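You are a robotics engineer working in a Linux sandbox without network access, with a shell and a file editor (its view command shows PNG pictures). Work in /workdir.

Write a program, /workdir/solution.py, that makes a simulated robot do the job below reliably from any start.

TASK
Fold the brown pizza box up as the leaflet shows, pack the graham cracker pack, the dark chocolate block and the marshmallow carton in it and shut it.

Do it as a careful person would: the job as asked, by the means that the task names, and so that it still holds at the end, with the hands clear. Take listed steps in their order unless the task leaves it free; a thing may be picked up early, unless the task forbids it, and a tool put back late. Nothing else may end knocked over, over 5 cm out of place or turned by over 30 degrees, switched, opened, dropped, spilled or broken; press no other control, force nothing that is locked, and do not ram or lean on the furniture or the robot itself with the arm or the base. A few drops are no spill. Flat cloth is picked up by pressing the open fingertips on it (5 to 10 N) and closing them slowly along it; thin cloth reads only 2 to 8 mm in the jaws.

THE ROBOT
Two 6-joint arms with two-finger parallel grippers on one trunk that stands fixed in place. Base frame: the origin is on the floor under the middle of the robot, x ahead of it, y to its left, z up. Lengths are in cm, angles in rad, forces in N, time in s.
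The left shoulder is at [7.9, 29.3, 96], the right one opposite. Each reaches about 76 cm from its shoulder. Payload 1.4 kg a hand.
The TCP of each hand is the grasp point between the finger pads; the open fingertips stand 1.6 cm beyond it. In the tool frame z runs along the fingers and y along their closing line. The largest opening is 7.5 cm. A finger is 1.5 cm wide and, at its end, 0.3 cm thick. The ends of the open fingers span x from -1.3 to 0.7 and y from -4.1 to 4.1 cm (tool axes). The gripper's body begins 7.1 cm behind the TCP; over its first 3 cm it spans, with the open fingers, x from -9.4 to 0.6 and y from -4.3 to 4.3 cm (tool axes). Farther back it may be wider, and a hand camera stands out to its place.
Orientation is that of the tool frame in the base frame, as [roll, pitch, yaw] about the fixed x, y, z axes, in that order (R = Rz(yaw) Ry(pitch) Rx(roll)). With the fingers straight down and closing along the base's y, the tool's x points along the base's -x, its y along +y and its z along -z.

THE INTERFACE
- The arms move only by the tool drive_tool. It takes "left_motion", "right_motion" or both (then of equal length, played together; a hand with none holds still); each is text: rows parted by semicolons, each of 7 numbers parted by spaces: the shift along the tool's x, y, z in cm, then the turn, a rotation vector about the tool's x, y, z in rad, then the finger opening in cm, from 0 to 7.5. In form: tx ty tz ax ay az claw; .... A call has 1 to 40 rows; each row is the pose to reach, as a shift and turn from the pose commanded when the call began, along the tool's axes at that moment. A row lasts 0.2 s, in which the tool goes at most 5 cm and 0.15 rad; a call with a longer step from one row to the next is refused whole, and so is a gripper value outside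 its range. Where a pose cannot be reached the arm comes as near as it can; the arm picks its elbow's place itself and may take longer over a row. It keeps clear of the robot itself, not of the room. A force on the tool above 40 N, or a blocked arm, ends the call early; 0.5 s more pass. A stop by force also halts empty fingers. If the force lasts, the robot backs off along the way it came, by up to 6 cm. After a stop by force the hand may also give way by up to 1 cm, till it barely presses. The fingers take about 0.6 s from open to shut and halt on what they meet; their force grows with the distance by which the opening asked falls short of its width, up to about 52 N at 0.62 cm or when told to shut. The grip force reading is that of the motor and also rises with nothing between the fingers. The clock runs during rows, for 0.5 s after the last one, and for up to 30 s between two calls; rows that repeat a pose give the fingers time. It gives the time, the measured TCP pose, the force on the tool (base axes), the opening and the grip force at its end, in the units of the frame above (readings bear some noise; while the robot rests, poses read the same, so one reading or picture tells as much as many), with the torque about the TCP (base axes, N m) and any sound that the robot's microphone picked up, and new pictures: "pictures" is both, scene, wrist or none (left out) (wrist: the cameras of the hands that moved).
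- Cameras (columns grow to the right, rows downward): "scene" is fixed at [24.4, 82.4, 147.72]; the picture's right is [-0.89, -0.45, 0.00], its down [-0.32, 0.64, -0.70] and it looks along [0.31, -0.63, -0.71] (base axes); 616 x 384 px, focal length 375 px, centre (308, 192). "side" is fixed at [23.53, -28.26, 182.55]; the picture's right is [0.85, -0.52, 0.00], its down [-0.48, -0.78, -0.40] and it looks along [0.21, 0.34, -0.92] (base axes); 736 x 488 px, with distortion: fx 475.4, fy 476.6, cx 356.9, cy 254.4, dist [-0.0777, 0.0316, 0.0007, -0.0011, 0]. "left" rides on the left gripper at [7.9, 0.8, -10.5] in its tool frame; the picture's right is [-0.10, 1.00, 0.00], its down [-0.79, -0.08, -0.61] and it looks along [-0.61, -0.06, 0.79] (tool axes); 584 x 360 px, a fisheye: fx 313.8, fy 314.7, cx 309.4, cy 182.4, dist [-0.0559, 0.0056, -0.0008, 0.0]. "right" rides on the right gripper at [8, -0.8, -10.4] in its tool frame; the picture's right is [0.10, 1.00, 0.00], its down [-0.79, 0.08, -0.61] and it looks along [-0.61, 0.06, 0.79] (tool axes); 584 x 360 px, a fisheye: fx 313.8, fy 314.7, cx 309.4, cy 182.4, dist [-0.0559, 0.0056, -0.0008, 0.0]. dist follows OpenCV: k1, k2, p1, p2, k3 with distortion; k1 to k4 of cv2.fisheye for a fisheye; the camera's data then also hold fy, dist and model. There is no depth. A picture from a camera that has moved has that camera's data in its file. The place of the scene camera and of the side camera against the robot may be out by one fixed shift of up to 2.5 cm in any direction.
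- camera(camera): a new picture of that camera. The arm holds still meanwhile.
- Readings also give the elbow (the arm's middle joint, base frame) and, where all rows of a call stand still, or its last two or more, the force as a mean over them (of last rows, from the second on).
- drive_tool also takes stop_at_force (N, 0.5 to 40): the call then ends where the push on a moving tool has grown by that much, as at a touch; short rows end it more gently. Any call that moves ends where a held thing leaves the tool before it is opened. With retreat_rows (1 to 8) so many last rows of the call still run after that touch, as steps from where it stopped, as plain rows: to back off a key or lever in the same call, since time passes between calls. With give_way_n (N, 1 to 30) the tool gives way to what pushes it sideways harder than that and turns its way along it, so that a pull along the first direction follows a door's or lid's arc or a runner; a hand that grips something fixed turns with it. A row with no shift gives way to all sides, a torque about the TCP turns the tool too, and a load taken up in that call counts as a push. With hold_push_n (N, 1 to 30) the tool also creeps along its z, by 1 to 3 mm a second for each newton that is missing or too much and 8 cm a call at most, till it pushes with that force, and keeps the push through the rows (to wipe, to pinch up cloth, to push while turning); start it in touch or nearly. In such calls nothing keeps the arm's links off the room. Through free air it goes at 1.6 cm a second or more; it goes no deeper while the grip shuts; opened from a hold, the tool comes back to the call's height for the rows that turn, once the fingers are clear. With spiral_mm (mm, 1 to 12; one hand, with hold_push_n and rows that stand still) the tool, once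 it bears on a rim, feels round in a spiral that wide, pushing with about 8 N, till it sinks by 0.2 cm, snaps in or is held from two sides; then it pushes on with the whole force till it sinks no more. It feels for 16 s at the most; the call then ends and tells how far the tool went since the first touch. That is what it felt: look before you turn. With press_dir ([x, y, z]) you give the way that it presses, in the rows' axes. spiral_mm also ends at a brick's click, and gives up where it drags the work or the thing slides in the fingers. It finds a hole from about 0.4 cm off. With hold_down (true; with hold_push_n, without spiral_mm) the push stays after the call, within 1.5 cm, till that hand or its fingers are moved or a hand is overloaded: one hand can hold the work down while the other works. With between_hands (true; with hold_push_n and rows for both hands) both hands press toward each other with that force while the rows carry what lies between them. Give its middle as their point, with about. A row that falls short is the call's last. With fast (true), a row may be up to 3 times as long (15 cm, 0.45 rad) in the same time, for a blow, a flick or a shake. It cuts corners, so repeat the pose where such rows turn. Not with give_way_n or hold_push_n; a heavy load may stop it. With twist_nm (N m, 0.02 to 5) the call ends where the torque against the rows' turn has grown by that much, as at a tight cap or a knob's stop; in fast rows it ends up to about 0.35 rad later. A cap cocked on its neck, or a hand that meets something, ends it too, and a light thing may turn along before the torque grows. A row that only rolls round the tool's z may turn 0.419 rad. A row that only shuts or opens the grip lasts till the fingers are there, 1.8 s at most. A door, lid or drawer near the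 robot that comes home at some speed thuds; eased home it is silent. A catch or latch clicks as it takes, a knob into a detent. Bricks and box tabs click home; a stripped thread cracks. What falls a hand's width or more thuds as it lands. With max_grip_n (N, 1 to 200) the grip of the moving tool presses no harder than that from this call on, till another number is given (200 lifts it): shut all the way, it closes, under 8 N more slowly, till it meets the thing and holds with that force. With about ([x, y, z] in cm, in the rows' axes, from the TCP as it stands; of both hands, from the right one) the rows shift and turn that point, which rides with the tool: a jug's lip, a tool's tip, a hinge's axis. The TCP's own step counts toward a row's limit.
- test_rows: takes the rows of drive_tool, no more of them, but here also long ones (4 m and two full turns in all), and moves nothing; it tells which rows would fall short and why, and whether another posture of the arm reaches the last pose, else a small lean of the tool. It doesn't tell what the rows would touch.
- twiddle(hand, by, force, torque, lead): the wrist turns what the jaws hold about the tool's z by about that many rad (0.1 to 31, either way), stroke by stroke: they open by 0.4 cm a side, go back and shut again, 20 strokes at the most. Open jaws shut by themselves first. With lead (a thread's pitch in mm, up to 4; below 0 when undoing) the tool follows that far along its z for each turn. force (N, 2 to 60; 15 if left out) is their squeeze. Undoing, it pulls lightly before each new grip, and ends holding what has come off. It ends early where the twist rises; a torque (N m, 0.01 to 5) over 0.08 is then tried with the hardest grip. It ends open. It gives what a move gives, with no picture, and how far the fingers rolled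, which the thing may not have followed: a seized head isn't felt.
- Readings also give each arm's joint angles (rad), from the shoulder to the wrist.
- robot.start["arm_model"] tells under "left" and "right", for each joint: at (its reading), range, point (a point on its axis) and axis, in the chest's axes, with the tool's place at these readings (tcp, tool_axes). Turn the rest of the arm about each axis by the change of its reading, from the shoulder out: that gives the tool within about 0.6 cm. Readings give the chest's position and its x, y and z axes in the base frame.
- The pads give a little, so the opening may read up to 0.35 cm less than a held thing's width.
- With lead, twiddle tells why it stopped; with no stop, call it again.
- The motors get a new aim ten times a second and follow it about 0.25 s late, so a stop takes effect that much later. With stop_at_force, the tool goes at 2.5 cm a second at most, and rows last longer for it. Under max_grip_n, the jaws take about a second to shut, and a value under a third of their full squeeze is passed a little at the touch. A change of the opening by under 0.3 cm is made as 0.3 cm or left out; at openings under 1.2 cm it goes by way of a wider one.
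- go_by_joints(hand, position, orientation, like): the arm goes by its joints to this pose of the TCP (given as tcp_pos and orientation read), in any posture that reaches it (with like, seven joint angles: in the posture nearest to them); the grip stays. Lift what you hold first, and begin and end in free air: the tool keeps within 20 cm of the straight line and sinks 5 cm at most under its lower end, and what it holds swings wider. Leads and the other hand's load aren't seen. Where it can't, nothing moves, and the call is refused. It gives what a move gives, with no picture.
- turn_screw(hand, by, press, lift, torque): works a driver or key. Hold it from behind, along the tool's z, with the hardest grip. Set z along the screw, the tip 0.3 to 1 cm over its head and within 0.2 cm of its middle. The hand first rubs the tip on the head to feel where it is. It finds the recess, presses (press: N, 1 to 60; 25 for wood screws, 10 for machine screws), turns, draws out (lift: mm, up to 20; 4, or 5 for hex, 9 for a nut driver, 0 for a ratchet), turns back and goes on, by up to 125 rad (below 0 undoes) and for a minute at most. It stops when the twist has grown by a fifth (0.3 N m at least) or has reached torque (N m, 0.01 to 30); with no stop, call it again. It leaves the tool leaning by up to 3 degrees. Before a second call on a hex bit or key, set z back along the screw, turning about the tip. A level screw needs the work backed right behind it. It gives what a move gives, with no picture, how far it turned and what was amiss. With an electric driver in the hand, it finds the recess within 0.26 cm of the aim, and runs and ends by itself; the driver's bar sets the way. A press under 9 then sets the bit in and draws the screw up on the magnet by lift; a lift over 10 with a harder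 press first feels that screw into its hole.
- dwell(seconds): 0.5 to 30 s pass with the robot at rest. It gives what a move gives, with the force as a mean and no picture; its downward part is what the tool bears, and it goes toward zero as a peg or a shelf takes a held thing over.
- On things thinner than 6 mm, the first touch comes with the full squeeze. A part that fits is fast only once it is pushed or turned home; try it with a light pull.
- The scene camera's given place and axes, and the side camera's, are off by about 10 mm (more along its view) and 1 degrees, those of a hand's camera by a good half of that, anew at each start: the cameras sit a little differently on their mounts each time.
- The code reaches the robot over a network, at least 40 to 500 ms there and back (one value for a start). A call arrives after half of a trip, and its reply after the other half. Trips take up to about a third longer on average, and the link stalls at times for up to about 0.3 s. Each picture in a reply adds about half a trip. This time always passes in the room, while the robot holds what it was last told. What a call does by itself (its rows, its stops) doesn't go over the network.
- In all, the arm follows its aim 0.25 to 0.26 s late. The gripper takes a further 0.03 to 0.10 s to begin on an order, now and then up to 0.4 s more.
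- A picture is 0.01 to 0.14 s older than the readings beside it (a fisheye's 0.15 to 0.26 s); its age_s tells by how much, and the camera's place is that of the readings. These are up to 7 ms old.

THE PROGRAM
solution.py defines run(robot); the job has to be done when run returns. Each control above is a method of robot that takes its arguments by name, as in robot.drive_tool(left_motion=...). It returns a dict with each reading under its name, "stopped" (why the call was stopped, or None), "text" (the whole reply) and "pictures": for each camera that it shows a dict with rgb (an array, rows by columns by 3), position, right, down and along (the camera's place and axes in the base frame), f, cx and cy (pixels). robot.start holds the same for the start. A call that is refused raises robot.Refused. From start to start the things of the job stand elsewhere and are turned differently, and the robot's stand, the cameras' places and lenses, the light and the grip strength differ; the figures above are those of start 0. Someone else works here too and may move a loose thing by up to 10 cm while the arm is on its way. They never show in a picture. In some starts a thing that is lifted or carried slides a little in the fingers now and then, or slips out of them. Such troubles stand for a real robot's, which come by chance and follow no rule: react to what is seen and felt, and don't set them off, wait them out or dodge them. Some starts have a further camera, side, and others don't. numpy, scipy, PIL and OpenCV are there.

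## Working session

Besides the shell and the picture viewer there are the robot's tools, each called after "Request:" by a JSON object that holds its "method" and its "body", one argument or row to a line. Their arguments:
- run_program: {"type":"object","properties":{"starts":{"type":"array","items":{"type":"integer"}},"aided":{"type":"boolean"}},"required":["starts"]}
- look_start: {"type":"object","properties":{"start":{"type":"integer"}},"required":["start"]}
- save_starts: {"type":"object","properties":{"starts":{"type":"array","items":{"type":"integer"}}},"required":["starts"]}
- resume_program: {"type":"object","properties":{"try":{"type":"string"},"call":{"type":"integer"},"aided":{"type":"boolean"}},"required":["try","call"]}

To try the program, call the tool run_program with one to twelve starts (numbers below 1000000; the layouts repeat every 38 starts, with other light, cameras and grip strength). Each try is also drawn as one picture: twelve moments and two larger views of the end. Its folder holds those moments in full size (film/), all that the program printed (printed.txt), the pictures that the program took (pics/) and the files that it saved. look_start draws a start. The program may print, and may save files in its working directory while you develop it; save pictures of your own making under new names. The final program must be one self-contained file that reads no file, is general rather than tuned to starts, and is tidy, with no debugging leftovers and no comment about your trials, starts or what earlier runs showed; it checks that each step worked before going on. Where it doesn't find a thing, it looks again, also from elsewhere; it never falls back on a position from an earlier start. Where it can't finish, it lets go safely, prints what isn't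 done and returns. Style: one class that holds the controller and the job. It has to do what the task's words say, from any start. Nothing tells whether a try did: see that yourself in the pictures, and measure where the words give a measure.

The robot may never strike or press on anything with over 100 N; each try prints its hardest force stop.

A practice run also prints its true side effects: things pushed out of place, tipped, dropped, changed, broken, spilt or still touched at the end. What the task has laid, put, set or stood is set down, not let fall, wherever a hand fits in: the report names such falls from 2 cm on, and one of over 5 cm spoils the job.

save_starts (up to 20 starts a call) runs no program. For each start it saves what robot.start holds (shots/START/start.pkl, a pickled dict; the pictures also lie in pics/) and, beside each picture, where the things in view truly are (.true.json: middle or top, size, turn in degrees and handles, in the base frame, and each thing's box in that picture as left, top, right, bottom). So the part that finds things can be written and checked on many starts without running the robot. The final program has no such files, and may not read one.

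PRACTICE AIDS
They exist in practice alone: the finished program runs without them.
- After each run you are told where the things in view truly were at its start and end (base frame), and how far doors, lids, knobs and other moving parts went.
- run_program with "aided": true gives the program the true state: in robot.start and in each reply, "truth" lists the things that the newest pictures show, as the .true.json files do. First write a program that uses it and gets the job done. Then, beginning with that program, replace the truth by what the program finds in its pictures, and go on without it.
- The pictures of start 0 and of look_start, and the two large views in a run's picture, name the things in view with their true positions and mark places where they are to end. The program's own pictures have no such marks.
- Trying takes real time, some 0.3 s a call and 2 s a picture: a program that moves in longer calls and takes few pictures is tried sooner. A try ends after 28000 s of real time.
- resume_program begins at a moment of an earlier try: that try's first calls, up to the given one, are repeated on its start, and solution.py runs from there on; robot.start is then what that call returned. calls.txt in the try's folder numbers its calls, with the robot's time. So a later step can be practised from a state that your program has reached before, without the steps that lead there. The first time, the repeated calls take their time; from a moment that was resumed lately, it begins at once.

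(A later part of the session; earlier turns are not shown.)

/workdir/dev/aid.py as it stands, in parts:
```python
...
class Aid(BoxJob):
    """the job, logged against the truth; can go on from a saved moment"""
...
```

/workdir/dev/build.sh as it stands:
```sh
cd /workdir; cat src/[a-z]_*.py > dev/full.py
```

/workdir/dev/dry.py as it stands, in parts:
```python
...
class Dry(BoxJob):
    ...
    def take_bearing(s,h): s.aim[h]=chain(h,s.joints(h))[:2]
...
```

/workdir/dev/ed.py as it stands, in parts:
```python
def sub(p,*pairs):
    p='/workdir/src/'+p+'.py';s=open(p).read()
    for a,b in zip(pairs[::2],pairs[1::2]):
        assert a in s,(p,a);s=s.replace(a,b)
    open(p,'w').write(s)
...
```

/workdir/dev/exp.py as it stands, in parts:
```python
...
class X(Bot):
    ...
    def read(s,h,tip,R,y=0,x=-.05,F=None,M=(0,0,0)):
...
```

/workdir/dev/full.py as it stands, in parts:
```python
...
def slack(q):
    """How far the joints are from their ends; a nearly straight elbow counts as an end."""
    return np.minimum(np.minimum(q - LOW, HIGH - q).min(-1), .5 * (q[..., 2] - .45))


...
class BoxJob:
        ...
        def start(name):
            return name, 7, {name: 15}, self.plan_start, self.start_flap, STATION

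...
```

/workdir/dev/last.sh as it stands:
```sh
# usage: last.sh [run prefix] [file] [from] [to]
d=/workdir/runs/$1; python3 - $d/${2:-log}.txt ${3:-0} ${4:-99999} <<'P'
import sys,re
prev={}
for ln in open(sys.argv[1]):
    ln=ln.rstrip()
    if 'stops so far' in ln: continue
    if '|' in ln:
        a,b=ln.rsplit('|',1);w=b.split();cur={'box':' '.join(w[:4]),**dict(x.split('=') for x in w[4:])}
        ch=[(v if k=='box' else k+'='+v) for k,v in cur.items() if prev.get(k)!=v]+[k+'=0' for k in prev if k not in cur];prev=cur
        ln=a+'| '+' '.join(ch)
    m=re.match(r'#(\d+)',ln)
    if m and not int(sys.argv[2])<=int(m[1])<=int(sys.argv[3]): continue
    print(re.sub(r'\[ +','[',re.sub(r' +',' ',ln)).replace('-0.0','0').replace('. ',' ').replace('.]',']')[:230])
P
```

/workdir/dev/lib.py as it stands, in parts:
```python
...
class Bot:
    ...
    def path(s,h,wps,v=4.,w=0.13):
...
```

```bash
cd /workdir; cat dev/dry.py dev/dryall.sh dev/ed.py; cp solution.py dev/sol083.py
```

```text
import sys,os;sys.path.insert(0,'/workdir/dev')
from full import *
import pickle,time
from cam import truth,start
np.set_printoptions(precision=1,suppress=True,linewidth=200)
AB={n:''.join(w[0] for w in n.split()) for n in [*PANELS,*SNACKS,'box']};AB['far wing']='fW';AB['near wing']='nW'
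class Dry(BoxJob):
    def __init__(s,n):
        class F: start=start(n)
        BoxJob.__init__(s,F);s.n=n;s.out=[];s.worst=9
    def survey(s):
        T=truth(s.n);pics=list(s.cameras.values());s.find_table(pics);s.choose_parking()
        s.find('box',pics);off=s.box[:2]-T['brown pizza box']['centre'][:2];s.top=s.top-off
        assert s.find('leaflet',pics);v=s.value('leaflet')-np.r_[off,0];s.state[:]=0;s.assume('leaflet',v);s.assume('table',74)
        for n in('box',*SNACKS):
            t=T.get({'box':'brown pizza box'}.get(n,n))
            if t: s.assume(n,[*t['centre'][:2],np.radians(t['yaw'])])
            else: s.assume(n,[35,-30,0]);s.out+=['?'+AB[n]]
        s.found={'leaflet',*SNACKS};s.park(*HANDS);s.out+=['@%.0f,%.0f,%.1f'%tuple(s.box)]
    def call(s,*a,**k): pass
    def take_bearing(s,h): s.aim[h]=chain(h,s.joints(h))[:2]
    def leading(s,h,q,l): return q
    def press(s,h,pivot,R,order,gap,finger,*a,**k): s.move(h,pivot,np.array(R),gap,at=pad(gap,-finger));s.readings[h+'_finger_gap']=gap-.2
    def drive(s,h,q,gaps,speed,**k):
        if len(q)>1 and np.abs(np.diff(q,axis=0)).max()>1.5: s.out+=['JUMP']
        s.readings[h+'_joint angles']=np.insert(q[-1],2,0);s.take_bearing(h);s.gap[h]=s.readings[h+'_finger_gap']=np.ravel(gaps)[-1]
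        o=OTHER[h];a=s.apart(s.balls(h,q,s.gap[h]),s.balls(o,s.joints(o),s.gap[o])).min()
        if a<-1.5: s.out+=['HIT%.1f:%s'%(a,sys._getframe(2).f_code.co_name)]
    def hover(s,h,tip,R,gap,at=TIP,thing=0): s.travel(h,s.joints_for(h,np.array(tip,float),R,at),gap)
    def overview(s): s.park(*HANDS)
    def observe(s,g=({},)):
        for n,a in g[0].items(): s.assume(n,a)
        s.overview()
    def seek(s,n,p): s.found.add(n)
    def check_grip(s,*a): pass
    def glance(s,*a): return True
    def seat_tabs(s,*a): BoxJob.seat_tabs(s,*a);s.locked={'front wall':90}
    def pinch(s,h,tips,R,gaps=0,force=0,finger=0): s.move(h,tips,R,0)
    def locate(s,*N):
      for n in N:
        if n not in s.found:
            o,R=s.box_frame();s.assume(n,[*(o+R[:,1]*SNACKS[n][1][2])[:2],s.box[2]]);s.found.add(n);s.packed.add(n)
    def slide(s,t,g,*a):
        s.out+=['[%s%s>%.0f,%.0f,%.1f]'%('' if t=='box' else AB[t],'' if t=='box' else '%.0f,%.0f'%tuple(s.value(t)[:2]),*g)];BoxJob.slide(s,t,g,*a)
    def carry(s,n,h,g,l,way):
        if len(way)==2:
            o,R=s.box_frame();p=o+R@way[-1];A=R@l@g.T;goal=[*p[:2],np.arctan2(A[1,0],A[0,0])]
            s.out+=['{%s%.0f,%.0f>%.0f,%.0f}'%(AB[n],*s.value(n)[:2],*p[:2])]
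        BoxJob.carry(s,n,h,g,l,way)
        if len(way)==2: s.assume(n,goal)
    def arrange(s,t,planner,ideal):
        r=BoxJob.arrange(s,t,planner,ideal);s.cost=planner()[0];return r
    def attempt(s,action,*a):
        if action.__name__!='slide' and getattr(s,'cost',0)>7: s.out+=['%s:%s=%.0f'%(action.__name__[:5],AB[a[0]],s.cost)]
        try: action(*a)
        except RuntimeError as e:
            import traceback
            s.out+=['!%s:%s %s %s'%(action.__name__,AB[a[0]],e,[f.lineno for f in traceback.extract_tb(e.__traceback__)[1:3]])]
            for h in HANDS: s.readings[h+'_joint angles']=np.insert(s.parked[h],2,0);s.take_bearing(h)
            s.busy.clear()
    def release(s): pass
if __name__=='__main__':
  for n in map(int,sys.argv[1:]):
    t0=time.time();d=Dry(n);import io,contextlib;f=io.StringIO()
    with contextlib.redirect_stdout(f): d.work()
    d.out+=[f.getvalue()[:110].strip()];print(n,'%.0fs'%(time.time()-t0),*d.out,flush=True)
cd /workdir; export OMP_NUM_THREADS=1; echo "$@" | tr ' ' '\n' | xargs -P 2 -n 1 python3 dev/dry.py
def sub(p,*pairs):
    p='/workdir/src/'+p+'.py';s=open(p).read()
    for a,b in zip(pairs[::2],pairs[1::2]):
        assert a in s,(p,a);s=s.replace(a,b)
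    open(p,'w').write(s)
def cut(p,a,b,new):
    p='/workdir/src/'+p+'.py';s=open(p).read();i=s.index(a);j=s.index(b,i) if b else len(s);open(p,'w').write(s[:i]+new+s[j:])
```

```bash
cd /workdir; ls runs/083_start89/state39*.pkl; bash dev/last.sh 083_start89 log 340 430
cat > solution.py <<'E'
import sys
sys.path.insert(0,'/workdir/dev')
from aid import *
def probe(robot):
    r=robot.start
    R=Rotation.from_euler('xyz',r['right_orientation']).as_matrix()
    def go(dz,n,**k):
        rows='; '.join(' '.join('%.3f'%v for v in R.T@[0,0,dz*(i+1)/n])+' 0 0 0 5' for i in range(n))
        r=robot.drive_tool(right_motion=rows,**k)
        print(dz,n,r['right_tcp_pos'],r['right_wrist_force'],r['right_joint angles'][1:5],(r['stopped'] or '')[:90])
        return r
    print(r['right_tcp_pos'],r['right_joint angles'])
    go(-3,6);go(-2,4);go(-1,2);go(-1,2,pictures='both')
    go(7,10);go(5,8)
    go(-7,3)
    go(2,4);go(-7,7);go(7,3)
def run(robot):
    if robot.start['time_s']>1065 and robot.start['time_s']<1075 and abs(robot.start['right_finger_gap']-5)<.3: return probe(robot)
    Aid(robot,'083_start89',391,until='near back ear').go()
E
sed -n 390,392p runs/083_start89/calls.txt
```

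```text
runs/083_start89/state391.pkl
#357 seen e[0.2 -0.3 0.0] wt+5 iw-3 | 39.7 10.7 y0 t0 ns=87 fw=43 wt=1 iw=11
#357 lock_front iw c1 r t=956/1756
#375 >> stopped in row 2 (left hand): the force on the tool passed its limit at 40 N (the readings are from after the stop); the commanded pose is now the measured one
#375 TROUBLE the right arm stopped: stopped in row 2 (left hand): the force on the tool passed its limit at 40 N (the readings are from after the stop); the commanded pose is now the measured one ['lock_front:1496', 'move:694', 'd
#391 seen e[0.3 -0.3 -0.2] wt-10 iw+11 | 39.7 10.6 y0 t0 ns=88 fs=86 nfe=87 ffe=88 fw=51 wt=54 iw=60 bw=0
#391 lock_front iw c2 r t=1023/1884
#430 seen e[0.1 -0.3 0.5] wt+6 iw+42 | 39.9 11.2 y1 t0 nfe=90 ffe=92 wt=31 iw=62
#430 seat_tabs wt c0 l t=1117/2116
390 1023.3 s drive_tool
391 1023.3 s camera
392 1030.3 s drive_tool
```

Request:
{"method": "resume_program", "body": {
  "try": "083_start95",
  "call": 385,
  "aided": true
}}

```text
start 95: the program ran to its end; ended at 1091 s after 10 calls; force stops 2, the hardest at 47 N; side effects: snack box is still touched; picture: runs/084_start95/film.png
truly, at the start (base frame, cm): brown pizza box middle [47.8, 17.1, 74.1], turned 24.0 degrees; graham cracker pack middle [32.7, -24.9, 75.1], turned 113.0 degrees; brown pizza box inside top [47.7, 17.3, 74.3], turned 24.0 degrees; dark chocolate block middle [42.9, -18.2, 74.8], turned -101.0 degrees; marshmallow carton middle [54.6, -18.0, 75.3], turned 49.0 degrees; brown pizza box left side middle [37.3, 12.5, 74.1], turned to -0.0 degrees (shut 90.0, open 0.0); brown pizza box left back ear middle [32.6, 23.2, 74.1], turned to 0.0 degrees (shut 90.0, open 0.0); brown pizza box left front ear middle [42.1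, 1.7, 74.1], turned to -0.0 degrees (shut 90.0, open 0.0); brown pizza box back wall middle [42.9, 28.0, 74.1], turned to -0.0 degrees (shut 90.0, open 0.0); brown pizza box front wall middle [52.6, 6.2, 74.1], turned to -0.0 degrees (shut 90.0, open 0.0); brown pizza box left lid wing middle [28.6, 34.5, 74.1], turned to 0.0 degrees (shut 90.0, open 0.0); brown pizza box wall top middle [53.9, 3.4, 74.1], turned to -0.0 degrees (shut 90.0, open 0.0); brown pizza box inner wall middle [55.1, 0.6, 74.1], turned to -0.0 degrees (shut 90.0, open 0.0); brown pizza box lid middle [38.2, 38.4, 74.1], turned to 0.0 degrees (shut 90.0, open 0.0); brown pizza box right side middle [58.2, 21.8, 74.1], turned to -0.0 degrees (shut 90.0, open 0.0); brown pizza box right back ear middle [53.4, 32.5, 74.1], turned to 0.0 degrees (shut 90.0, open 0.0)
truly, at the end (base frame, cm): brown pizza box middle [44.1, 11.3, 74.1], turned -9.0 degrees; graham cracker pack middle [32.7, -24.9, 75.1], turned 113.0 degrees; brown pizza box inside top [44.1, 11.4, 74.3], turned -9.0 degrees; dark chocolate block middle [46.9, -29.6, 74.8], turned -179.0 degrees; marshmallow carton middle [45.0, -21.0, 75.3], turned 1.0 degrees; brown pizza box right side middle [55.4, 9.5, 74.7], turned to 10.7 degrees (shut 90.0, open 0.0); brown pizza box back wall middle [45.9, 23.0, 74.1], turned to -0.0 degrees (shut 90.0, open 0.0); brown pizza box left side middle [34.4, 12.7, 76.7], turned to 65.4 degrees (shut 90.0, open 0.0); brown pizza box left back ear middle [36.2, 24.4, 76.7], turned to 0.0 degrees (shut 90.0, open 0.0); brown pizza box right front ear middle [53.5, -2.1, 74.7], turned to -0.0 degrees (shut 90.0, open 0.0); brown pizza box right back ear middle [57.1, 21.1, 74.7], turned to 0.5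 degrees (shut 90.0, open 0.0); brown pizza box front wall middle [42.3, -0.5, 74.2], turned to 0.0 degrees (shut 90.0, open 0.0); brown pizza box left front ear middle [32.6, 1.1, 76.7], turned to 0.0 degrees (shut 90.0, open 0.0); brown pizza box wall top middle [41.8, -3.6, 74.2], turned to 0.0 degrees (shut 90.0, open 0.0); brown pizza box lid middle [47.7, 34.3, 74.1], turned to -0.0 degrees (shut 90.0, open 0.0); brown pizza box left lid wing middle [37.5, 36.2, 74.2], turned to 0.1 degrees (shut 90.0, open 0.0)
truly, parts that move: brown pizza box left side turns from 90 (shut) to 0 (open) degrees: -0 at the start, -0 to 111.5 on the way, 65.4 at the end; brown pizza box left back ear turns from 90 (shut) to 0 (open) degrees: 0 at the start, 0 to 0 on the way, 0 at the end; brown pizza box left front ear turns from 90 (shut) to 0 (open) degrees: -0 at the start, -0 to -0 on the way, 0 at the end; brown pizza box back wall turns from 90 (shut) to 0 (open) degrees: -0 at the start, -0.2 to 0.1 on the way, -0 at the end; brown pizza box front wall turns from 90 (shut) to 0 (open) degrees: -0 at the start, -0 to 0.1 on the way, 0 at the end; brown pizza box left lid wing turns from 90 (shut) to 0 (open) degrees: 0 at the start, 0 to 0.1 on the way, 0.1 at the end; brown pizza box wall top turns from 90 (shut) to 0 (open) degrees: -0 at the start, -0 to -0 on the way, 0 at the end; brown pizza box inner wall turns from 90 (shut) to 0 (open) degrees: -0 at the start, -0 to -0 on the way, -0 at the end
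[56.4, 10.21, 85.8] [0.555, 1.213, 0.0, 0.607, 0.567, 1.04, -0.22]
-3 6 [56.59, 10.34, 82.55] [2.4, 0.9, 0.0] [1.253, 0.0, 0.658, 0.476] 
-2 4 [56.72, 10.53, 81.34] [-8.4, -4.4, 0.7] [1.264, 0.0, 0.691, 0.419] 
-1 2 [56.81, 10.54, 80.8] [0.1, -0.4, 1.0] [1.272, 0.0, 0.698, 0.396] 
-1 2 [56.77, 10.53, 79.69] [-1.3, -0.6, 0.8] [1.286, 0.0, 0.714, 0.37] 
7 10 [56.68, 10.39, 86.84] [-6.9, -4.1, 0.0] [1.203, 0.0, 0.599, 0.562] 
5 8 [54.42, 9.11, 83.4] [-0.5, -0.3, -5.1] [1.264, 0.0, 0.546, 0.712] stopped in row 6 (right hand): the force on the tool passed its limit at 47 N (the reading
-7 3 [55.4, 9.55, 79.11] [12.1, 8.1, -2.7] [1.257, 0.0, 0.768, 0.415] 
2 4 [55.41, 9.62, 81.34] [-1.3, -0.7, -0.9] [1.218, 0.0, 0.756, 0.459] 
-7 7 [55.75, 9.78, 77.88] [-4.3, -3.7, 7.4] [1.272, 0.0, 0.806, 0.326] 
7 3 [55.58, 9.57, 81.65] [6.1, 4.6, -1.5] [1.218, 0.0, 0.749, 0.461]
```

```bash
cd /workdir; grep -n "q\[..., 2\] - .45" src/*.py; grep -n "slack(" src/*.py | cut -c1-170; cat solution.py | tail -4
# force stops so far, with the elbow angle at the nearest picture
grep -h "passed its limit" runs/08[23]_*/moves.txt | grep ">>" | sed -E 's/.*\((left|right) hand\).*limit at ([0-9]+) N.*/\1 \2/' | sort | uniq -c
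```

```text
src/a_head.py:114:    return np.minimum(np.minimum(q - LOW, HIGH - q).min(-1), .5 * (q[..., 2] - .45))
src/a_head.py:112:def slack(q):
src/c_rig.py:150:        margin = np.minimum(slack(q), slack(aim)).min(1)
src/c_rig.py:211:            vias = vias[(slack(vias) > .05) & (free(vias) > 3)]
src/c_rig.py:264:        if slack(q).min() < -.05:
src/c_rig.py:348:        way = ways[(np.minimum(np.minimum(free, 20 * slack(q)), 2).min(0) - .05 * length(ways)).argmax()]
src/d_see.py:249:        q = q[(slack(q) > .2) & (p[:, 2] > self.table + 11) & ((p[:, 0] < 48) | ('leaflet' in self.found))]
    go(2,4);go(-7,7);go(7,3)
def run(robot):
    if robot.start['time_s']>1065 and robot.start['time_s']<1075 and abs(robot.start['right_finger_gap']-5)<.3: return probe(robot)
    Aid(robot,'083_start89',391,until='near back ear').go()
      1 left 40
      1 right 40
      1 right 45
      1 right 93
```

```bash
cd /workdir/dev; cat > e36.py <<'E'
from ed import *
sub('a_head','.5 * (q[..., 2] - .45))','.5 * (q[..., 2] - .65))')
sub('c_rig','if slack(q).min() < -.05:','if slack(q).min() < -.05:')
E
python3 e36.py; cd ..; bash dev/build.sh
python3 - <<'P'
s=open('/workdir/dev/dry.py').read()
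s=s.replace("        s.readings[h+'_joint angles']=np.insert(q[-1],2,0);s.take_bearing(h);s.gap[h]","        s.worst=min(s.worst,q[:,2].min())\n        s.readings[h+'_joint angles']=np.insert(q[-1],2,0);s.take_bearing(h);s.gap[h]")
s=s.replace("print(n,'%.0fs'%(time.time()-t0),","print(n,'%.0fs'%(time.time()-t0),'elb%.2f'%d.worst,")
open('/workdir/dev/dry.py','w').write(s)
P
ls shots | tr '\n' ' '; (bash dev/dryall.sh 4 5 19 21 23 25 26 27 28 30 33 34 35 37 0 1 2 3 6 7 8 9 10 11 12 13 14 15 16 17 18 20 22 24 29 31 32 36 > /tmp/dry36.txt 2>&1 &) ; sleep 200; cat /tmp/dry36.txt
```

```text
0 1 10 11 12 13 14 15 16 17 18 19 2 20 21 22 23 24 25 26 27 28 29 3 30 31 32 33 34 35 36 37 4 5 500 501 502 503 504 505 506 507 508 509 510 511 512 513 514 515 516 517 518 519 520 521 522 523 524 525 526 527 528 529 530 531 532 533 534 535 536 537 538 539 540 541 542 543 544 545 546 547 548 549 550 551 552 553 554 555 556 557 558 559 6 7 8 9 5 79s elb0.80 @48,19,-0.2 {mc50,-20>44,-31} {dcb66,-16>46,-22} {gcp41,-7>44,-40} [>50,11,-0.2] [>42,8,-0.2] [>40,11,0.0] [>40,8,-0.1] [>46,8,-0.1] [>42,11,0.0] [>46,11,0.0] fold_:nbe=7 [>42,8,0.0] [>46,-4,0.2] twist:nW=7 [>46,5,0.6] [>46,8,0.2] [>44,5,0.2] 
4 83s elb0.74 @52,11,0.4 {dcb55,-20>44,-31} {gcp43,-15>46,-22} [>42,5,0.4] raise:fs=7 [>44,8,0.0] fold_:nfe=11 fold_:nbe=12 [>40,8,0.0] [>44,-4,0.2] twist:nW=8 [>44,8,0.6] [>44,8,0.2] [>44,2,0.2] 
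19 63s elb0.82 @48,17,0.4 {dcb43,-18>48,-31} {mc55,-18>46,-22} [>42,5,0.4] [>42,8,0.0] [>42,14,0.2] [>44,8,0.6] [>44,8,0.3] 
21 78s elb0.76 @44,26,0.2 {gcp46,-21>44,-31} {dcb28,-8>38,-22} {mc50,-6>54,-22} [>40,8,0.2] [>38,8,0.2] [>40,8,0.2] raise:fs=10 [>42,14,0.2] [>46,8,0.6] [>46,8,0.3] [>42,2,0.2] 
```

Request:
{"method": "resume_program", "body": {
  "try": "083_start89",
  "call": 391,
  "aided": true
}}

```text
start 89: the program ran to its end; ended at 1616 s after 276 calls; force stops 1, the hardest at 40 N; side effects: none; picture: runs/085_start89/film.png
truly, at the start (base frame, cm): brown pizza box middle [41.4, 13.8, 74.1], turned -13.0 degrees; graham cracker pack middle [33.8, -40.0, 75.1], turned 64.0 degrees; brown pizza box inside top [41.5, 14.0, 74.3], turned -13.0 degrees; dark chocolate block middle [33.9, -22.8, 74.8], turned -170.0 degrees; marshmallow carton middle [51.7, -24.3, 75.3], turned -173.0 degrees; brown pizza box left front ear middle [27.6, 5.0, 74.1], turned to -0.0 degrees (shut 90.0, open 0.0); brown pizza box left side middle [30.3, 16.5, 74.1], turned to -0.0 degrees (shut 90.0, open 0.0); brown pizza box front wall middle [38.6, 2.2, 74.1], turned to -0.0 degrees (shut 90.0, open 0.0); brown pizza box wall top middle [37.9, -0.8, 74.1], turned to -0.0 degrees (shut 90.0, open 0.0); brown pizza box inner wall middle [37.2, -3.7, 74.1], turned to -0.0 degrees (shut 90.0, open 0.0); brown pizza box left back ear middle [33.1, 27.9, 74.1], turned to 0.0 degrees (shut 90.0, open 0.0); brown pizza box back wall middle [44.2, 25.4, 74.1], turned to -0.0 degrees (shut 90.0, open 0.0); brown pizza box right front ear middle [49.8, -0.3, 74.1], turned to -0.0 degrees (shut 90.0, open 0.0); brown pizza box right side middle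 [52.5, 11.2, 74.1], turned to -0.0 degrees (shut 90.0, open 0.0); brown pizza box right back ear middle [55.3, 22.6, 74.1], turned to 0.0 degrees (shut 90.0, open 0.0); brown pizza box left lid wing middle [36.9, 39.3, 74.1], turned to 0.0 degrees (shut 90.0, open 0.0)
truly, at the end (base frame, cm): brown pizza box middle [40.1, 14.6, 74.2], turned 4.0 degrees; graham cracker pack middle [33.8, -40.0, 75.1], turned 64.0 degrees; brown pizza box inside top [40.1, 14.8, 74.3], turned 4.0 degrees; dark chocolate block middle [33.9, -22.8, 74.8], turned -170.0 degrees; marshmallow carton middle [51.7, -24.3, 75.3], turned -173.0 degrees; brown pizza box left lid wing middle [28.0, 37.4, 74.2], turned to 0.4 degrees (shut 90.0, open 0.0); brown pizza box left back ear middle [30.0, 25.6, 76.9], turned to -10.3 degrees (shut 90.0, open 0.0); brown pizza box lid flap middle [37.6, 48.8, 74.2], turned to 0.2 degrees (shut 90.0, open 0.0); brown pizza box lid middle [38.4, 37.9, 74.2], turned to -0.0 degrees (shut 90.0, open 0.0)
truly, parts that move: brown pizza box left front ear turns from 90 (shut) to 0 (open) degrees: -0 at the start, -27.7 to 168.5 on the way, 97.9 at the end; brown pizza box left side turns from 90 (shut) to 0 (open) degrees: -0 at the start, -0 to 147.8 on the way, 88.3 at the end; brown pizza box front wall turns from 90 (shut) to 0 (open) degrees: -0 at the start, -0.2 to 90.8 on the way, 51.9 at the end; brown pizza box wall top turns from 90 (shut) to 0 (open) degrees: -0 at the start, -20.5 to 97.1 on the way, 8.2 at the end; brown pizza box inner wall turns from 90 (shut) to 0 (open) degrees: -0 at the start, -0 to 134.2 on the way, 77.2 at the end; brown pizza box left back ear turns from 90 (shut) to 0 (open) degrees: 0 at the start, -27.8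 to 0 on the way, -10.3 at the end; brown pizza box back wall turns from 90 (shut) to 0 (open) degrees: -0 at the start, -0.5 to 5 on the way, 0 at the end; brown pizza box right front ear turns from 90 (shut) to 0 (open) degrees: -0 at the start, -18.9 to 169.6 on the way, 98.3 at the end
Starting this step afresh, as the inner wall stands across the fingers.
Starting this step afresh, as the inner wall stands across the fingers.
Starting this step afresh, as the inner wall stands across the fingers.
Starting this step afresh, as the inner wall stands across the fingers.
Starting this step afresh, as the inner wall is caught on the ears.
Starting this step afresh, as the inner wall is caught on the ears.
Giving up, as the inner wall does not stay folded. Not done: locking the front wall, folding the near back ear, folding the far back ear, raising the back wall, folding the near wing, folding the far wing, folding the lid flap, setting the box to be packed, packing the dark chocolate block, packing the marshmallow carton, packing the graham cracker pack, checking what is packed, shutting the lid.
```

```bash
cd /workdir; cat /tmp/dry36.txt; bash dev/last.sh 085_start89 moves 391 475; ls runs/085_start89/pics | head -50 | tr '\n' ' '
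```

```text
5 79s elb0.80 @48,19,-0.2 {mc50,-20>44,-31} {dcb66,-16>46,-22} {gcp41,-7>44,-40} [>50,11,-0.2] [>42,8,-0.2] [>40,11,0.0] [>40,8,-0.1] [>46,8,-0.1] [>42,11,0.0] [>46,11,0.0] fold_:nbe=7 [>42,8,0.0] [>46,-4,0.2] twist:nW=7 [>46,5,0.6] [>46,8,0.2] [>44,5,0.2] 
4 83s elb0.74 @52,11,0.4 {dcb55,-20>44,-31} {gcp43,-15>46,-22} [>42,5,0.4] raise:fs=7 [>44,8,0.0] fold_:nfe=11 fold_:nbe=12 [>40,8,0.0] [>44,-4,0.2] twist:nW=8 [>44,8,0.6] [>44,8,0.2] [>44,2,0.2] 
19 63s elb0.82 @48,17,0.4 {dcb43,-18>48,-31} {mc55,-18>46,-22} [>42,5,0.4] [>42,8,0.0] [>42,14,0.2] [>44,8,0.6] [>44,8,0.3] 
21 78s elb0.76 @44,26,0.2 {gcp46,-21>44,-31} {dcb28,-8>38,-22} {mc50,-6>54,-22} [>40,8,0.2] [>38,8,0.2] [>40,8,0.2] raise:fs=10 [>42,14,0.2] [>46,8,0.6] [>46,8,0.3] [>42,2,0.2] 
23 58s elb0.75 @40,23,-0.2 {gcp42,-12>44,-31} {dcb30,-4>40,-19} [>40,11,-0.2] [>38,8,0.0] [>38,8,-0.1] raise:fs=8 [>40,8,0.2] [>42,14,0.2] [>44,8,0.6] [>44,11,0.3] [>42,5,0.2] 
25 73s elb0.78 @41,19,0.5 {gcp29,-17>44,-31} {mc38,-15>36,-22} [>40,5,0.5] [>42,14,0.2] raise:fs=9 [>42,8,0.0] [>42,14,0.2] [>46,8,0.6] [>44,5,0.3] 
26 59s elb0.80 @46,12,-0.1 {mc58,-15>44,-34} [>42,11,-0.1] [>40,11,0.0] raise:fs=9 [>42,14,0.2] [>46,8,0.6] [>44,8,0.2] [>44,2,0.2] 
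27 60s elb0.83 @48,2,0.1 {dcb71,-25>42,-40} [>40,8,0.1] [>40,11,0.2] raise:fs=10 [>42,8,0.0] [>42,14,0.2] [>46,8,0.6] [>44,8,0.2] [>44,2,0.2] 
28 67s elb0.77 @35,-3,0.2 {dcb53,-18>54,-25} [>40,2,0.2] [>38,8,0.0] [>38,8,-0.1] raise:fs=8 [>38,8,0.0] [>42,14,0.2] [>44,8,0.6] [>44,8,0.3] 
30 73s elb0.82 @41,13,0.4 {mc61,-8>48,-31} raise:ns=8 [>40,14,0.2] raise:fs=8 [>40,8,0.0] [>42,14,0.2] [>46,8,0.6] [>44,8,0.2] [>44,2,0.2] 
33 58s elb0.80 @41,27,-0.2 {mc65,-17>48,-34} {dcb40,-4>52,-22} [>42,11,-0.2] [>40,11,0.0] raise:fs=9 [>42,14,0.2] [>44,8,0.6] [>44,8,0.3] 
34 60s elb0.76 @36,21,-0.4 {mc54,-18>44,-31} {dcb37,-14>42,-22} {gcp26,-5>30,-25} [>38,8,-0.4] [>40,5,-0.1] [>40,8,0.0] [>42,14,0.2] [>44,5,0.6] [>44,8,0.2] [>42,2,0.2] 
35 57s elb0.78 @42,20,-0.0 {mc57,-17>44,-34} [dcb68,-4>54,-28,-0.6] [>46,11,-0.0] [>42,8,-0.0] [>40,11,0.0] raise:fs=9 [>42,8,0.0] [>42,14,0.2] [>44,8,0.6] [>44,8,0.3] 
37 70s elb0.80 @47,2,0.0 [>42,5,0.0] [>40,5,0.2] [>42,8,-0.1] raise:fs=9 [>42,11,0.0] [>42,14,0.2] [>44,8,0.6] [>44,8,0.3] 
0 62s elb0.81 @53,23,0.5 {gcp44,-21>44,-31} {mc62,-12>46,-22} [>42,5,0.5] [>42,8,0.0] [>42,14,0.2] [>44,8,0.6] [>44,8,0.3] 
1 47s elb0.75 @34,9,0.2 [>38,8,0.2] [>40,8,-0.1] raise:fs=7 [>42,14,0.2] [>44,8,0.6] [>44,11,0.3] [>42,5,0.2] 
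2 52s elb0.77 @38,19,0.1 {gcp30,-14>44,-31} {mc48,-10>34,-22} [>40,11,0.1] [>40,8,-0.1] [>40,8,0.0] [>42,14,0.2] [>46,8,0.6] [>44,8,0.3] 
3 59s elb0.80 @51,20,0.2 {dcb44,-13>44,-31} {mc60,-6>46,-22} {gcp32,-5>58,-34} [>40,8,0.2] [>42,5,-0.1] raise:fs=8 [>42,14,0.2] [>44,8,0.6] [>44,8,0.3] 
6 69s elb0.69 @41,13,0.1 {mc63,-3>42,-40} [>40,5,0.1] [>42,5,0.2] raise:fs=9 [>42,14,0.2] [>44,11,0.6] [>44,11,0.3] [>42,5,0.2] 
7 55s elb0.88 @30,7,0.5 {gcp25,-21>46,-28} {mc49,-14>46,-19} [>36,8,0.5] [>40,8,0.3] raise:fs=8 [>42,8,0.0] [>40,11,0.0] [>42,14,0.2] [>44,8,0.6] [>44,5,0.2] 
8 45s elb0.80 @41,17,-0.1 {mc55,-7>44,-31} {dcb32,-5>52,-22} [>42,11,-0.1] [>40,11,0.0] [>38,8,-0.1] [>42,14,0.2] [>44,5,0.6] [>44,8,0.3] 
9 52s elb0.76 @48,16,0.5 {mc68,-16>46,-28} {dcb56,-15>52,-37} {gcp39,-14>44,-19} [>40,8,0.5] [>42,14,0.2] raise:fs=9 [>40,8,0.0] [>42,14,0.2] [>46,8,0.6] [>44,8,0.2] [>42,2,0.2] 
10 57s elb0.78 @45,19,0.5 {mc56,-7>54,-22} {dcb34,-4>50,-37} [>40,11,0.5] raise:ns=8 [>40,14,0.2] raise:fs=8 [>42,8,0.0] [>42,14,0.2] [>44,8,0.6] [>44,8,0.3] 
11 65s elb0.78 @31,14,0.1 {dcb40,-19>44,-31} {gcp32,-19>36,-22} {mc50,-17>52,-22} [>40,8,0.1] [>38,8,0.0] [>38,11,0.0] raise:fs=11 [>42,14,0.2] [>44,8,0.6] [>44,8,0.3] 
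12 60s elb0.69 @51,20,0.5 {gcp32,-17>44,-31} {mc67,-13>56,-22} {dcb46,-12>38,-22} [>40,5,0.5] [>42,5,0.2] raise:fs=9 [>42,14,0.2] [>46,5,0.6] [>44,5,0.2] 
13 53s elb0.80 @41,14,-0.2 [>40,11,0.0] raise:fs=9 [>42,14,0.2] [>44,8,0.6] [>44,8,0.3] 
14 73s elb0.69 @52,26,0.6 {mc41,-16>44,-31} {dcb54,-6>46,-22} {gcp31,1>56,-31} [>40,5,0.6] [>42,5,0.2] raise:fs=9 [>42,14,0.2] [>44,8,0.6] [>44,8,0.3] 
15 62s elb0.69 @53,18,0.3 [dcb70,-15>50,-28,-1.7] {mc54,-12>38,-31} {gcp38,-9>38,-22} [>40,5,0.3] [>42,5,0.2] raise:fs=9 [>42,14,0.2] [>46,5,0.6] [>44,5,0.2] 
16 50s elb0.79 @45,21,-0.1 {mc54,-14>50,-25} {dcb43,-13>48,-37} [>42,11,-0.1] [>40,11,0.0] raise:fs=9 [>42,14,0.2] [>46,8,0.6] [>44,5,0.3] 
17 50s elb0.80 @37,10,-0.3 [gcp60,-14>48,-19,-1.4] {gcp48,-19>50,-19} [>40,11,-0.3] [>40,11,0.0] raise:fs=9 [>42,14,0.2] [>46,5,0.6] [>44,8,0.3] 
18 66s elb0.80 @50,12,-0.5 [mc64,-14>54,-25,1.9] [>44,5,-0.5] raise:ns=8 [>40,11,0.0] raise:fs=9 [>42,14,0.2] [>46,8,0.6] [>46,8,0.3] [>44,2,0.2] 
20 52s elb0.79 @45,22,-0.1 {mc62,-17>48,-31} {dcb45,-9>50,-19} [>42,11,-0.1] [>40,11,0.0] raise:fs=9 [>42,14,0.2] [>46,8,0.6] [>44,5,0.3] 
22 72s elb0.87 @38,26,-0.5 {mc43,-14>44,-31} {gcp31,-7>40,-19} [dcb63,-6>54,-28,-1.6] [>38,11,-0.5] [>38,8,0.0] [>40,8,-0.1] [>40,11,0.0] [>42,14,0.2] [>46,8,0.6] [>44,8,0.2] [>44,2,0.2] 
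24 67s elb0.74 @46,25,0.6 {mc65,-13>44,-31} {gcp45,-7>46,-22} {dcb64,-0>50,-13} {dcb50,-13>60,-31} [>40,8,0.6] [>40,8,-0.1] [>42,14,0.2] [>44,8,0.6] [>46,8,0.3] [>44,2,0.2] 
29 63s elb0.81 @39,10,-0.2 {gcp29,-22>42,-40} {mc56,-19>52,-28} [>36,11,-0.1] [>36,11,0.0] raise:fs=10 [>42,14,0.2] [>40,11,0.5] [>42,11,0.2] [>42,5,0.0] 
31 65s elb0.79 @31,20,0.4 {mc47,-10>44,-31} {dcb38,-7>46,-22} {gcp22,-2>60,-34} [>40,8,0.4] raise:fs=8 [>40,8,0.2] [>42,14,0.2] [>46,5,0.6] [>44,5,0.3] 
32 67s elb0.75 @31,17,-0.0 {gcp24,-27>42,-34} {mc49,-14>48,-25} [>38,14,-0.0] [>36,14,0.0] [>36,11,-0.1] raise:fs=12 [>38,11,0.2] [>40,5,0.2] fold_:fbe=9 [>42,14,0.2] [>42,5,0.5] 
36 58s elb0.89 @49,10,0.4 [mc70,-5>56,-28,-2.2] [>44,5,0.4] [>40,11,0.2] raise:fs=10 [>42,8,0.0] [>42,14,0.2] [>46,8,0.6] [>44,8,0.2] [>44,2,0.2] 
#391 lock_front iw c1 r t=1023/2
#394 l glance 121 [-0.1 0.1 0.2] e[0.2 -0.2 0] wt-10 iw+11
#395 l hold_down [-3 3 1.6] at [-2.9 3.1 1.8] F -4 0 3 g0.00 | 39.7 10.6 y0 t0 ns=88 fs=86 nfe=87 ffe=88 nbe=-10 fbe=-5 fw=51 wt=54 iw=60
#396 l hold_down [-3 3 0.2] at [-2.9 3.2 0.5] F -1 0 2 g0.00 | 
#397 l hold_down [-2.9 3.2 0.6] at [-2.9 3.1 0.4] F 3 -1 22 g0.00 L8/0.30 | 
#399 r glance 72 [-0 -0 0.1] e[0.2 -0.2 0.1] wt-10 iw+11
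#400 r lock_front [0 -8.3 9.5] at [-0.1 -8.4 9.4] F -1 0 0 g7.02 | 
#401 r shove [0 -7.7 10 ] at [-0.1 -7.7 9.9] F -1 -1 0 g7.02 | fw=62 iw=59
#402 r shove [0 -7 10.3] at [-0.1 -7.1 10.2] F -6 -5 1 g7.02 | nfe=88 fw=70 wt=53 iw=58
#403 r shove [0 -6.3 10.5] at [-0.1 -6.4 10.4] F 1 -2 -1 g7.02 | nfe=89 fw=80
#404 r shove [0 -5.6 10.6] at [0 -5.7 10.5] F -2 -3 1 g7.02 | nfe=90 ffe=90 fw=89
#405 r lock_front [0 -5.4 5.2] at [-1 -6.6 4.6] F -2 -4 11 g5.03 | ns=90 fs=90 nfe=97 ffe=96 fw=51 wt=23 iw=99
#406 r lock_front [0 -6 4.1] at [-0.9 -6.7 4.3] F -5 -6 13 g4.72 | nfe=108 ffe=108 fw=55 wt=-2 iw=121
#407 r lock_front [0 -9.3 1 ] at [-0 -8.8 3.5] F -3 -11 9 g4.80 | 40.2 11.2 y3 t3 ns=93 fs=93 nfe=158 ffe=158 fw=64 wt=-1 iw=119 bw=3
#408 r lock_front [0 -9.3 1 ] at [-0 -10.2 1.9] F -2 -8 7 g5.07 | 40.2 11.5 y3 t0 nfe=159 fw=62 wt=19 iw=100 bw=0
#409 r lock_front [0 -9.3 1 ] at [-0 -9.2 1.7] F 5 0 2 g5.07 | ns=92 fs=92 nfe=155 ffe=154 wt=22 iw=97
#410 r lock_front [0 -9.3 1 ] at [-0 -9.4 1.5] F 4 0 2 g5.07 | ns=86 fs=86 nfe=138 ffe=139 fw=58 wt=23
#410 TROUBLE the inner wall stands across the fingers ['lock_front:1507'] | 
#412 r release [-0 -8.8 0.8] at [0.1 -8.8 1.6] F 0 0 3 g5.07 | ffe=138
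#413 r release at [-0.1 -9 1.3] F -2 -2 -1 g6.55 | nfe=91 ffe=91 fw=51 iw=67
#414 r withdraw [-0.1 -12 9.5] at [-0 -11.9 9.4] F 2 3 -2 g6.55 | fw=50 wt=22 iw=66
#415 l release at [-2.7 3.8 0.5] F -4 2 3 g0.00 | 
#416 l withdraw [-2.7 3.8 8.4] at [-2.8 3.8 8.1] F -3 0 0 g0.00 | 
#425 seen e[0.2 -0.3 -0.3] nfe-3 wt+20 iw-20 | 
#425 lock_front iw c3 r t=1091/129
#428 l glance 113 [-0.2 0.1 -0.2] e[0 -0.2 -0.5] nfe-3 wt+20 iw-19
#429 l hold_down [-3 3 1.5] at [-2.8 3.1 1.6] F 0 0 2 g0.00 | 
#430 l hold_down [-3 3 0.1] at [-2.8 3.1 0.5] F -1 1 3 g0.00 | 40.2 11.4 y3 t0
#431 l hold_down [-2.8 3.1 0.5] at [-2.9 3.1 0.3] F 3 -2 20 g0.00 L8/0.29 | 
#433 r glance 51 [0.1 0.1 0.3] e[0.1 -0.1 -0.2] nfe-3 wt+20 iw-19 gcp[0.2 -0.8]0
#434 r lock_front [0 -8.6 9.3] at [-0.2 -8.8 9 ] F 0 -1 -1 g6.94 | 40.2 11.5 y3 t0
#435 r shove [0 -8 9.8] at [-0.2 -7.8 9.8] F -2 -1 -1 g6.94 | fw=63
#436 r shove [0 -7.2 10.2] at [-0.1 -7.3 10 ] F -4 -4 0 g6.98 | fw=71
#437 r shove [0 -6.4 10.5] at [-0.2 -6.6 10.2] F -1 -2 -2 g6.98 | fw=80
#438 r shove [0 -5.6 10.6] at [0.3 -5.8 10.6] F 0 -4 -4 g6.98 | 40.1 11.5 y3 t0 fw=90
#439 r lock_front [0 -5.3 5.2] at [-1 -5.9 5.4] F -2 -4 12 g4.99 | ns=92 fs=92 nfe=100 ffe=100 fw=73 wt=27 iw=93
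#440 r lock_front [0 -6 4.1] at [-1 -6.2 5.3] F -1 -7 16 g4.45 | fw=76 iw=119 wt=0
#441 r lock_front [0 -9.3 1 ] at [-1.3 -9.6 4.2] F -6 -13 18 g4.02 | fw=78 wt=-7 iw=125
#442 r lock_front [0 -9.3 1 ] at [-0.8 -8.9 4.5] F -4 -5 14 g3.35 | 40.3 11.8 y4 t0 fw=91 iw=127 wt=0
#443 r lock_front [0 -9.3 1 ] at [-0.8 -8.3 4.4] F -2 -2 11 g2.69 | nfe=98 ffe=98 wt=3 iw=128
#444 r lock_front [0 -9.3 1 ] at [-0.7 -9.2 4.4] F -2 -2 13 g1.05 | nfe=90 ffe=90 wt=31 iw=134
#445 r lock_front [0 -8.8 1 ] at [-0.7 -8.7 4.4] F -2 -1 12 g0.94 | wt=41 iw=130
#446 r lock_front [0 -8.8 1 ] at [-0.6 -8.7 4.3] F -2 -2 10 g1.01 | fw=90 wt=48 iw=124
#447 r lock_front [0 -8.8 0.8] at [-0.2 -8.6 0.7] F 0 0 10 g0.94 | wt=60 iw=119
#448 r lock_front [0 -8.8 2.6] at [-0.3 -8.7 1.9] F -2 -1 -2 g1.17 | ns=91 fs=91 wt=52 iw=123
#449 r lock_front [0 -8.8 2.6] at [-0.3 -8.6 2 ] F 6 6 0 g0.97 | fw=91 wt=54
#450 r lock_front [0 -8.8 0.8] at [-0.1 -8.6 2.2] F 1 1 15 g0.82 | fw=90 wt=59 iw=121
#451 r lock_front [0 -8.8 2.6] at [-0.4 -8.7 1.6] F 1 2 -3 g1.21 | wt=53 iw=122
#452 r lock_front [0 -8.8 2.6] at [-0.3 -8.9 1.6] F -2 0 0 g0.82 | wt=57
#453 r lock_front [0 -8.8 0.8] at [-0.2 -8.7 1.9] F 0 1 14 g0.82 | wt=59 iw=121
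#454 r lock_front [0 -8.8 10 ] at [-0.2 -8.7 9.5] F 0 0 -2 g7.45 | ns=88 fs=86 nfe=89 ffe=89 fw=52 wt=24 iw=77
#455 l withdraw [-3.1 3.2 9 ] at [-3.5 3.2 8.7] F 0 0 -3 g0.00 | 40.2 11.8 y4 t0 wt=23
#464 seen e[0.2 -0.2 0.0] wt+18 iw-18 gcp[0.1 -0.8]0 | 
#464 lock_front iw c5 r t=1191/323
#467 l glance 69 [0.1 -0.3 -0.1] e[0.3 -0.4 -0.1] wt+17 iw-17
#468 l hold_down [-3 3 1.8] at [-2.8 3.1 2.1] F 0 0 2 g0.00 | 
#469 l hold_down [-3 3 0.4] at [-2.8 3.1 0.7] F 0 0 2 g0.00 | 
#470 l hold_down [-2.8 3.1 0.8] at [-2.7 3.1 0.7] F 2 -2 23 g0.00 L8/0.29 | 40.2 11.9 y4 t0
#472 r glance 61 [-0.1 0.3 0.3] e[0.2 -0.3 0.2] wt+17 iw-17
#473 r lock_front [0 -8.4 9.5] at [-0.1 -8.4 9.3] F 1 0 -3 g6.94 | 
#474 r shove [0 -7.8 9.9] at [-0.2 -7.5 9.8] F 0 -1 -3 g6.98 | fw=63
#475 r shove [0 -7.1 10.3] at [-0.2 -7.2 10.1] F -1 0 -5 g6.98 | fw=70
443_right.json 443_right.png 446_left.json 446_left.png 451_right.json 451_right.png 472_scene.json 472_scene.png 473_side.json 473_side.png 475_left.json 475_left.png 478_right.json 478_right.png 481_left.json 481_left.png 486_right.json 486_right.png 512_scene.json 512_scene.png 513_side.json 513_side.png 515_left.json 515_left.png 518_right.json 518_right.png 521_left.json 521_left.png 526_right.json 526_right.png 549_scene.json 549_scene.png 550_side.json 550_side.png 552_left.json 552_left.png 555_right.json 555_right.png 558_left.json 558_left.png 568_scene.json 568_scene.png 569_side.json 569_side.png 571_left.json 571_left.png 574_right.json 574_right.png 577_left.json 577_left.png 
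```

```bash
cd /workdir; bash dev/last.sh 083_start89 moves 357 391; bash dev/last.sh 083_start88 moves 0 2000 | grep -A32 "lock_front iw" | head -45
```

```text
#357 seen e[0.2 -0.3 0.0] wt+5 iw-3 | 
#357 lock_front iw c1 r t=956/1756
#360 l glance 114 [-0.1 -0.1 0.1] e[0.1 -0.4 0.1] wt+5 iw-3
#361 l hold_down [-3 3 1.6] at [-2.8 3.1 1.7] F 1 0 0 g0.00 | 
#362 l hold_down [-3 3 0.2] at [-2.9 3.1 0.5] F 0 1 2 g0.00 | 
#363 l hold_down [-2.9 3.1 0.6] at [-3 3.1 0.4] F 3 -1 20 g0.00 L8/0.29 | 
#365 r glance 124 [-0.1 0.1 0 ] e[0.1 -0.3 0.1] wt+5 iw-3
#366 r lock_front [0 -16.6 7.2] at [-0.2 -16.5 7 ] F 0 0 -2 g7.02 | 
#367 r shove [0 -7.9 9.2] at [-0.2 -8.8 8.4] F -5 -4 1 g7.02 | nfe=90 ffe=90 fw=90 wt=4 iw=13
#368 r shove [0 -5.6 8.2] at [-0.3 -7 7.4] F 0 -4 5 g6.98 | ffe=91 wt=34 iw=26
#369 r shove [0 -5.1 7.3] at [-0.3 -6.4 6.3] F -1 -3 5 g7.02 | ns=88 fs=87 ffe=93 wt=62
#370 r shove [0 -5.1 6.4] at [-0.2 -6.2 5 ] F 0 -1 5 g7.06 | ns=89 fs=89 ffe=94 wt=88 iw=25
#371 r lock_front [0 -5.4 5.2] at [-0.2 -6.2 4.2] F 3 2 5 g4.88 | ns=90 fs=90 ffe=90 fw=88 wt=97 iw=32
#372 r lock_front [0 -6 4.1] at [-0.3 -6.4 3 ] F 0 0 5 g4.02 | fw=89 iw=48
#373 r lock_front [0 -9.3 1 ] at [-0.5 -9.3 0.5] F -2 -1 2 g3.08 | 39.6 10.7 y0 t0 iw=59
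#374 r lock_front [0 -9.3 1 ] at [-0.7 -9.6 0.6] F 0 -2 4 g3.12 | fs=89 wt=92 iw=67
#375 >> stopped in row 2 (left hand): the force on the tool passed its limit at 40 N (the readings are from after the stop); the commanded pose is now the measured one
#375 r lock_front [0 -9.3 1 ] at [-0.3 -8.8 1 ] F 1 -2 1 g0.86 | 40.0 11.4 y1 t1 fs=90 fw=90 wt=68 iw=112 bw=1
#375 TROUBLE the right arm stopped: stopped in row 2 (left hand): the force on the tool passed its limit at 40 N (the readings are from after the stop); the commanded pose is now the measured one ['lock_front:1496', 'move:694', 'd
#377 r release at [-0.5 -7.9 0.6] F -2 -3 0 g4.52 | 40.0 11.0 y1 t0 ns=89 fs=88 nfe=89 ffe=89 fw=88 wt=71 iw=78 bw=0
#378 r withdraw [-0.5 -7.9 9 ] at [-0.9 -8.7 6.9] F 0 1 -4 g4.41 | 39.7 10.6 y0 t0 ns=88 fs=87 nfe=87 ffe=88 fw=51 wt=54 iw=60
#379 l release at [-2.6 3.4 0.4] F 1 0 2 g0.00 | fs=86
#380 l withdraw [-2.6 3.4 8.8] at [-3.1 3.4 8.1] F -1 0 -2 g0.00 | 
#391 seen e[0.3 -0.3 -0.2] wt-10 iw+11 | 
#391 lock_front iw c2 r t=1023/1884
#387 lock_front iw c2 r t=907/1708
#390 l glance 108 [-0.1 -0.1 0 ] e[-0.2 0.1 0.5] wt+9 iw-11
#391 l hold_down [-3 3 1.6] at [-2.7 3.1 1.9] F -5 2 2 g0.00 | 
#392 l hold_down [-3 3 0.2] at [-2.7 3 0.6] F -1 0 1 g0.00 | 
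#393 l hold_down [-2.7 3 0.6] at [-2.5 2.9 1.1] F -2 0 24 g0.00 L9/0.30 | 
#395 r glance 126 [0 0.1 -0.1] e[-0.1 0.2 0.4] wt+9 iw-11
#396 r lock_front [0 -16.5 7.3] at [-0.2 -16.6 7 ] F -5 0 0 g6.99 | 
#397 r shove [0 -7.9 9.2] at [-0.2 -8.8 8.1] F 0 -2 0 g6.99 | nfe=90 ffe=90 fw=90 wt=5 iw=15
#398 r shove [0 -5.6 8.2] at [-0.2 -7.5 7.5] F -6 -8 4 g6.97 | ffe=91 wt=26 iw=26
#399 r shove [0 -5.1 7.3] at [-0.1 -6.6 6.5] F 2 -3 6 g6.99 | ffe=93 wt=60
#400 r shove [0 -5.1 6.4] at [-0.1 -6.4 5.3] F 0 -2 7 g7.01 | ns=89 fs=88 ffe=94 wt=83 iw=25
#401 r lock_front [0 -5.4 5.2] at [-0 -6.2 4.1] F -1 0 5 g4.91 | ns=90 fs=90 nfe=91 ffe=92 wt=98 iw=29
#402 r lock_front [0 -6 4.1] at [-0.1 -6.3 3 ] F -2 0 5 g4.05 | nfe=90 iw=42
#403 r lock_front [0 -9.3 1 ] at [-0.3 -9.3 0.8] F -3 -1 4 g3.19 | ffe=90 iw=55
#404 r lock_front [0 -9.3 1 ] at [-0.4 -9.4 1 ] F -2 -3 4 g2.94 | wt=97 iw=61
#405 r lock_front [0 -9.3 1 ] at [-0.4 -9.5 1 ] F -2 -5 0 g0.90 | 42.5 5.0 y8 t0 wt=68 iw=112
#406 r lock_front [0 -9.3 1 ] at [-0.3 -9.5 1 ] F 9 7 -2 g0.84 | wt=66 iw=114
#407 r lock_front [0 -8.8 1 ] at [-0.3 -9 1 ] F 3 2 0 g0.84 | 
#408 r lock_front [0 -8.8 1 ] at [-0.3 -8.9 0.9] F 2 2 0 g0.90 | wt=67 iw=113
#409 >> heard: click, click
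#409 r lock_front [0 -8.8 0.8] at [-0.3 -8.9 0.7] F 3 3 11 g0.94 | wt=80 iw=100
#410 r lock_front [0 -8.8 10 ] at [-0.3 -9 9.6] F 3 2 -3 g7.50 | iw=99
#411 l withdraw [-2.5 2.8 9 ] at [-2.9 2.8 8.7] F -3 1 -2 g0.00 | 42.4 5.0 y8 t0
#420 seen e[-0.2 0.3 0.4] wt+4 iw-3 | 
#420 fold_ear nbe c3 l t=976/1849
#422 r glance 168 [-0.1 0.2 -0.2] e[-0.4 0.5 0.2] wt+4 iw-3
#423 r take_wall [-9.2 -3.5 3 ] at [-9.2 -3.7 3.1] F 5 2 -1 g4.49 | 
#424 r take_wall [-8.8 -3.5 3 ] at [-8.8 -3.4 3.1] F 3 1 0 g0.21 | 42.2 5.0 y8 t1 ns=89
#425 r take_wall [-8.8 -3.4 3.1] at [-8.4 -3.4 3.4] F -4 -2 13 g0.21 | 
#427 l glance 106 [-0.2 -0.2 -0.5] e[-0.3 0.3 -0.3] wt+4 iw-3
#428 l fold_ear [-11.9 13.6 1.9] at [-11.7 13.3 2 ] F 0 1 3 g4.01 | 
#429 l fold_ear [-6.8 5.2 1.9] at [-6.9 5.5 1.7] F 3 1 -1 g4.01 | nbe=166
#430 l fold_ear [-4.6 10.7 1.9] at [-4.5 10.5 1.7] F 2 -1 -3 g4.01 | nbe=87
```

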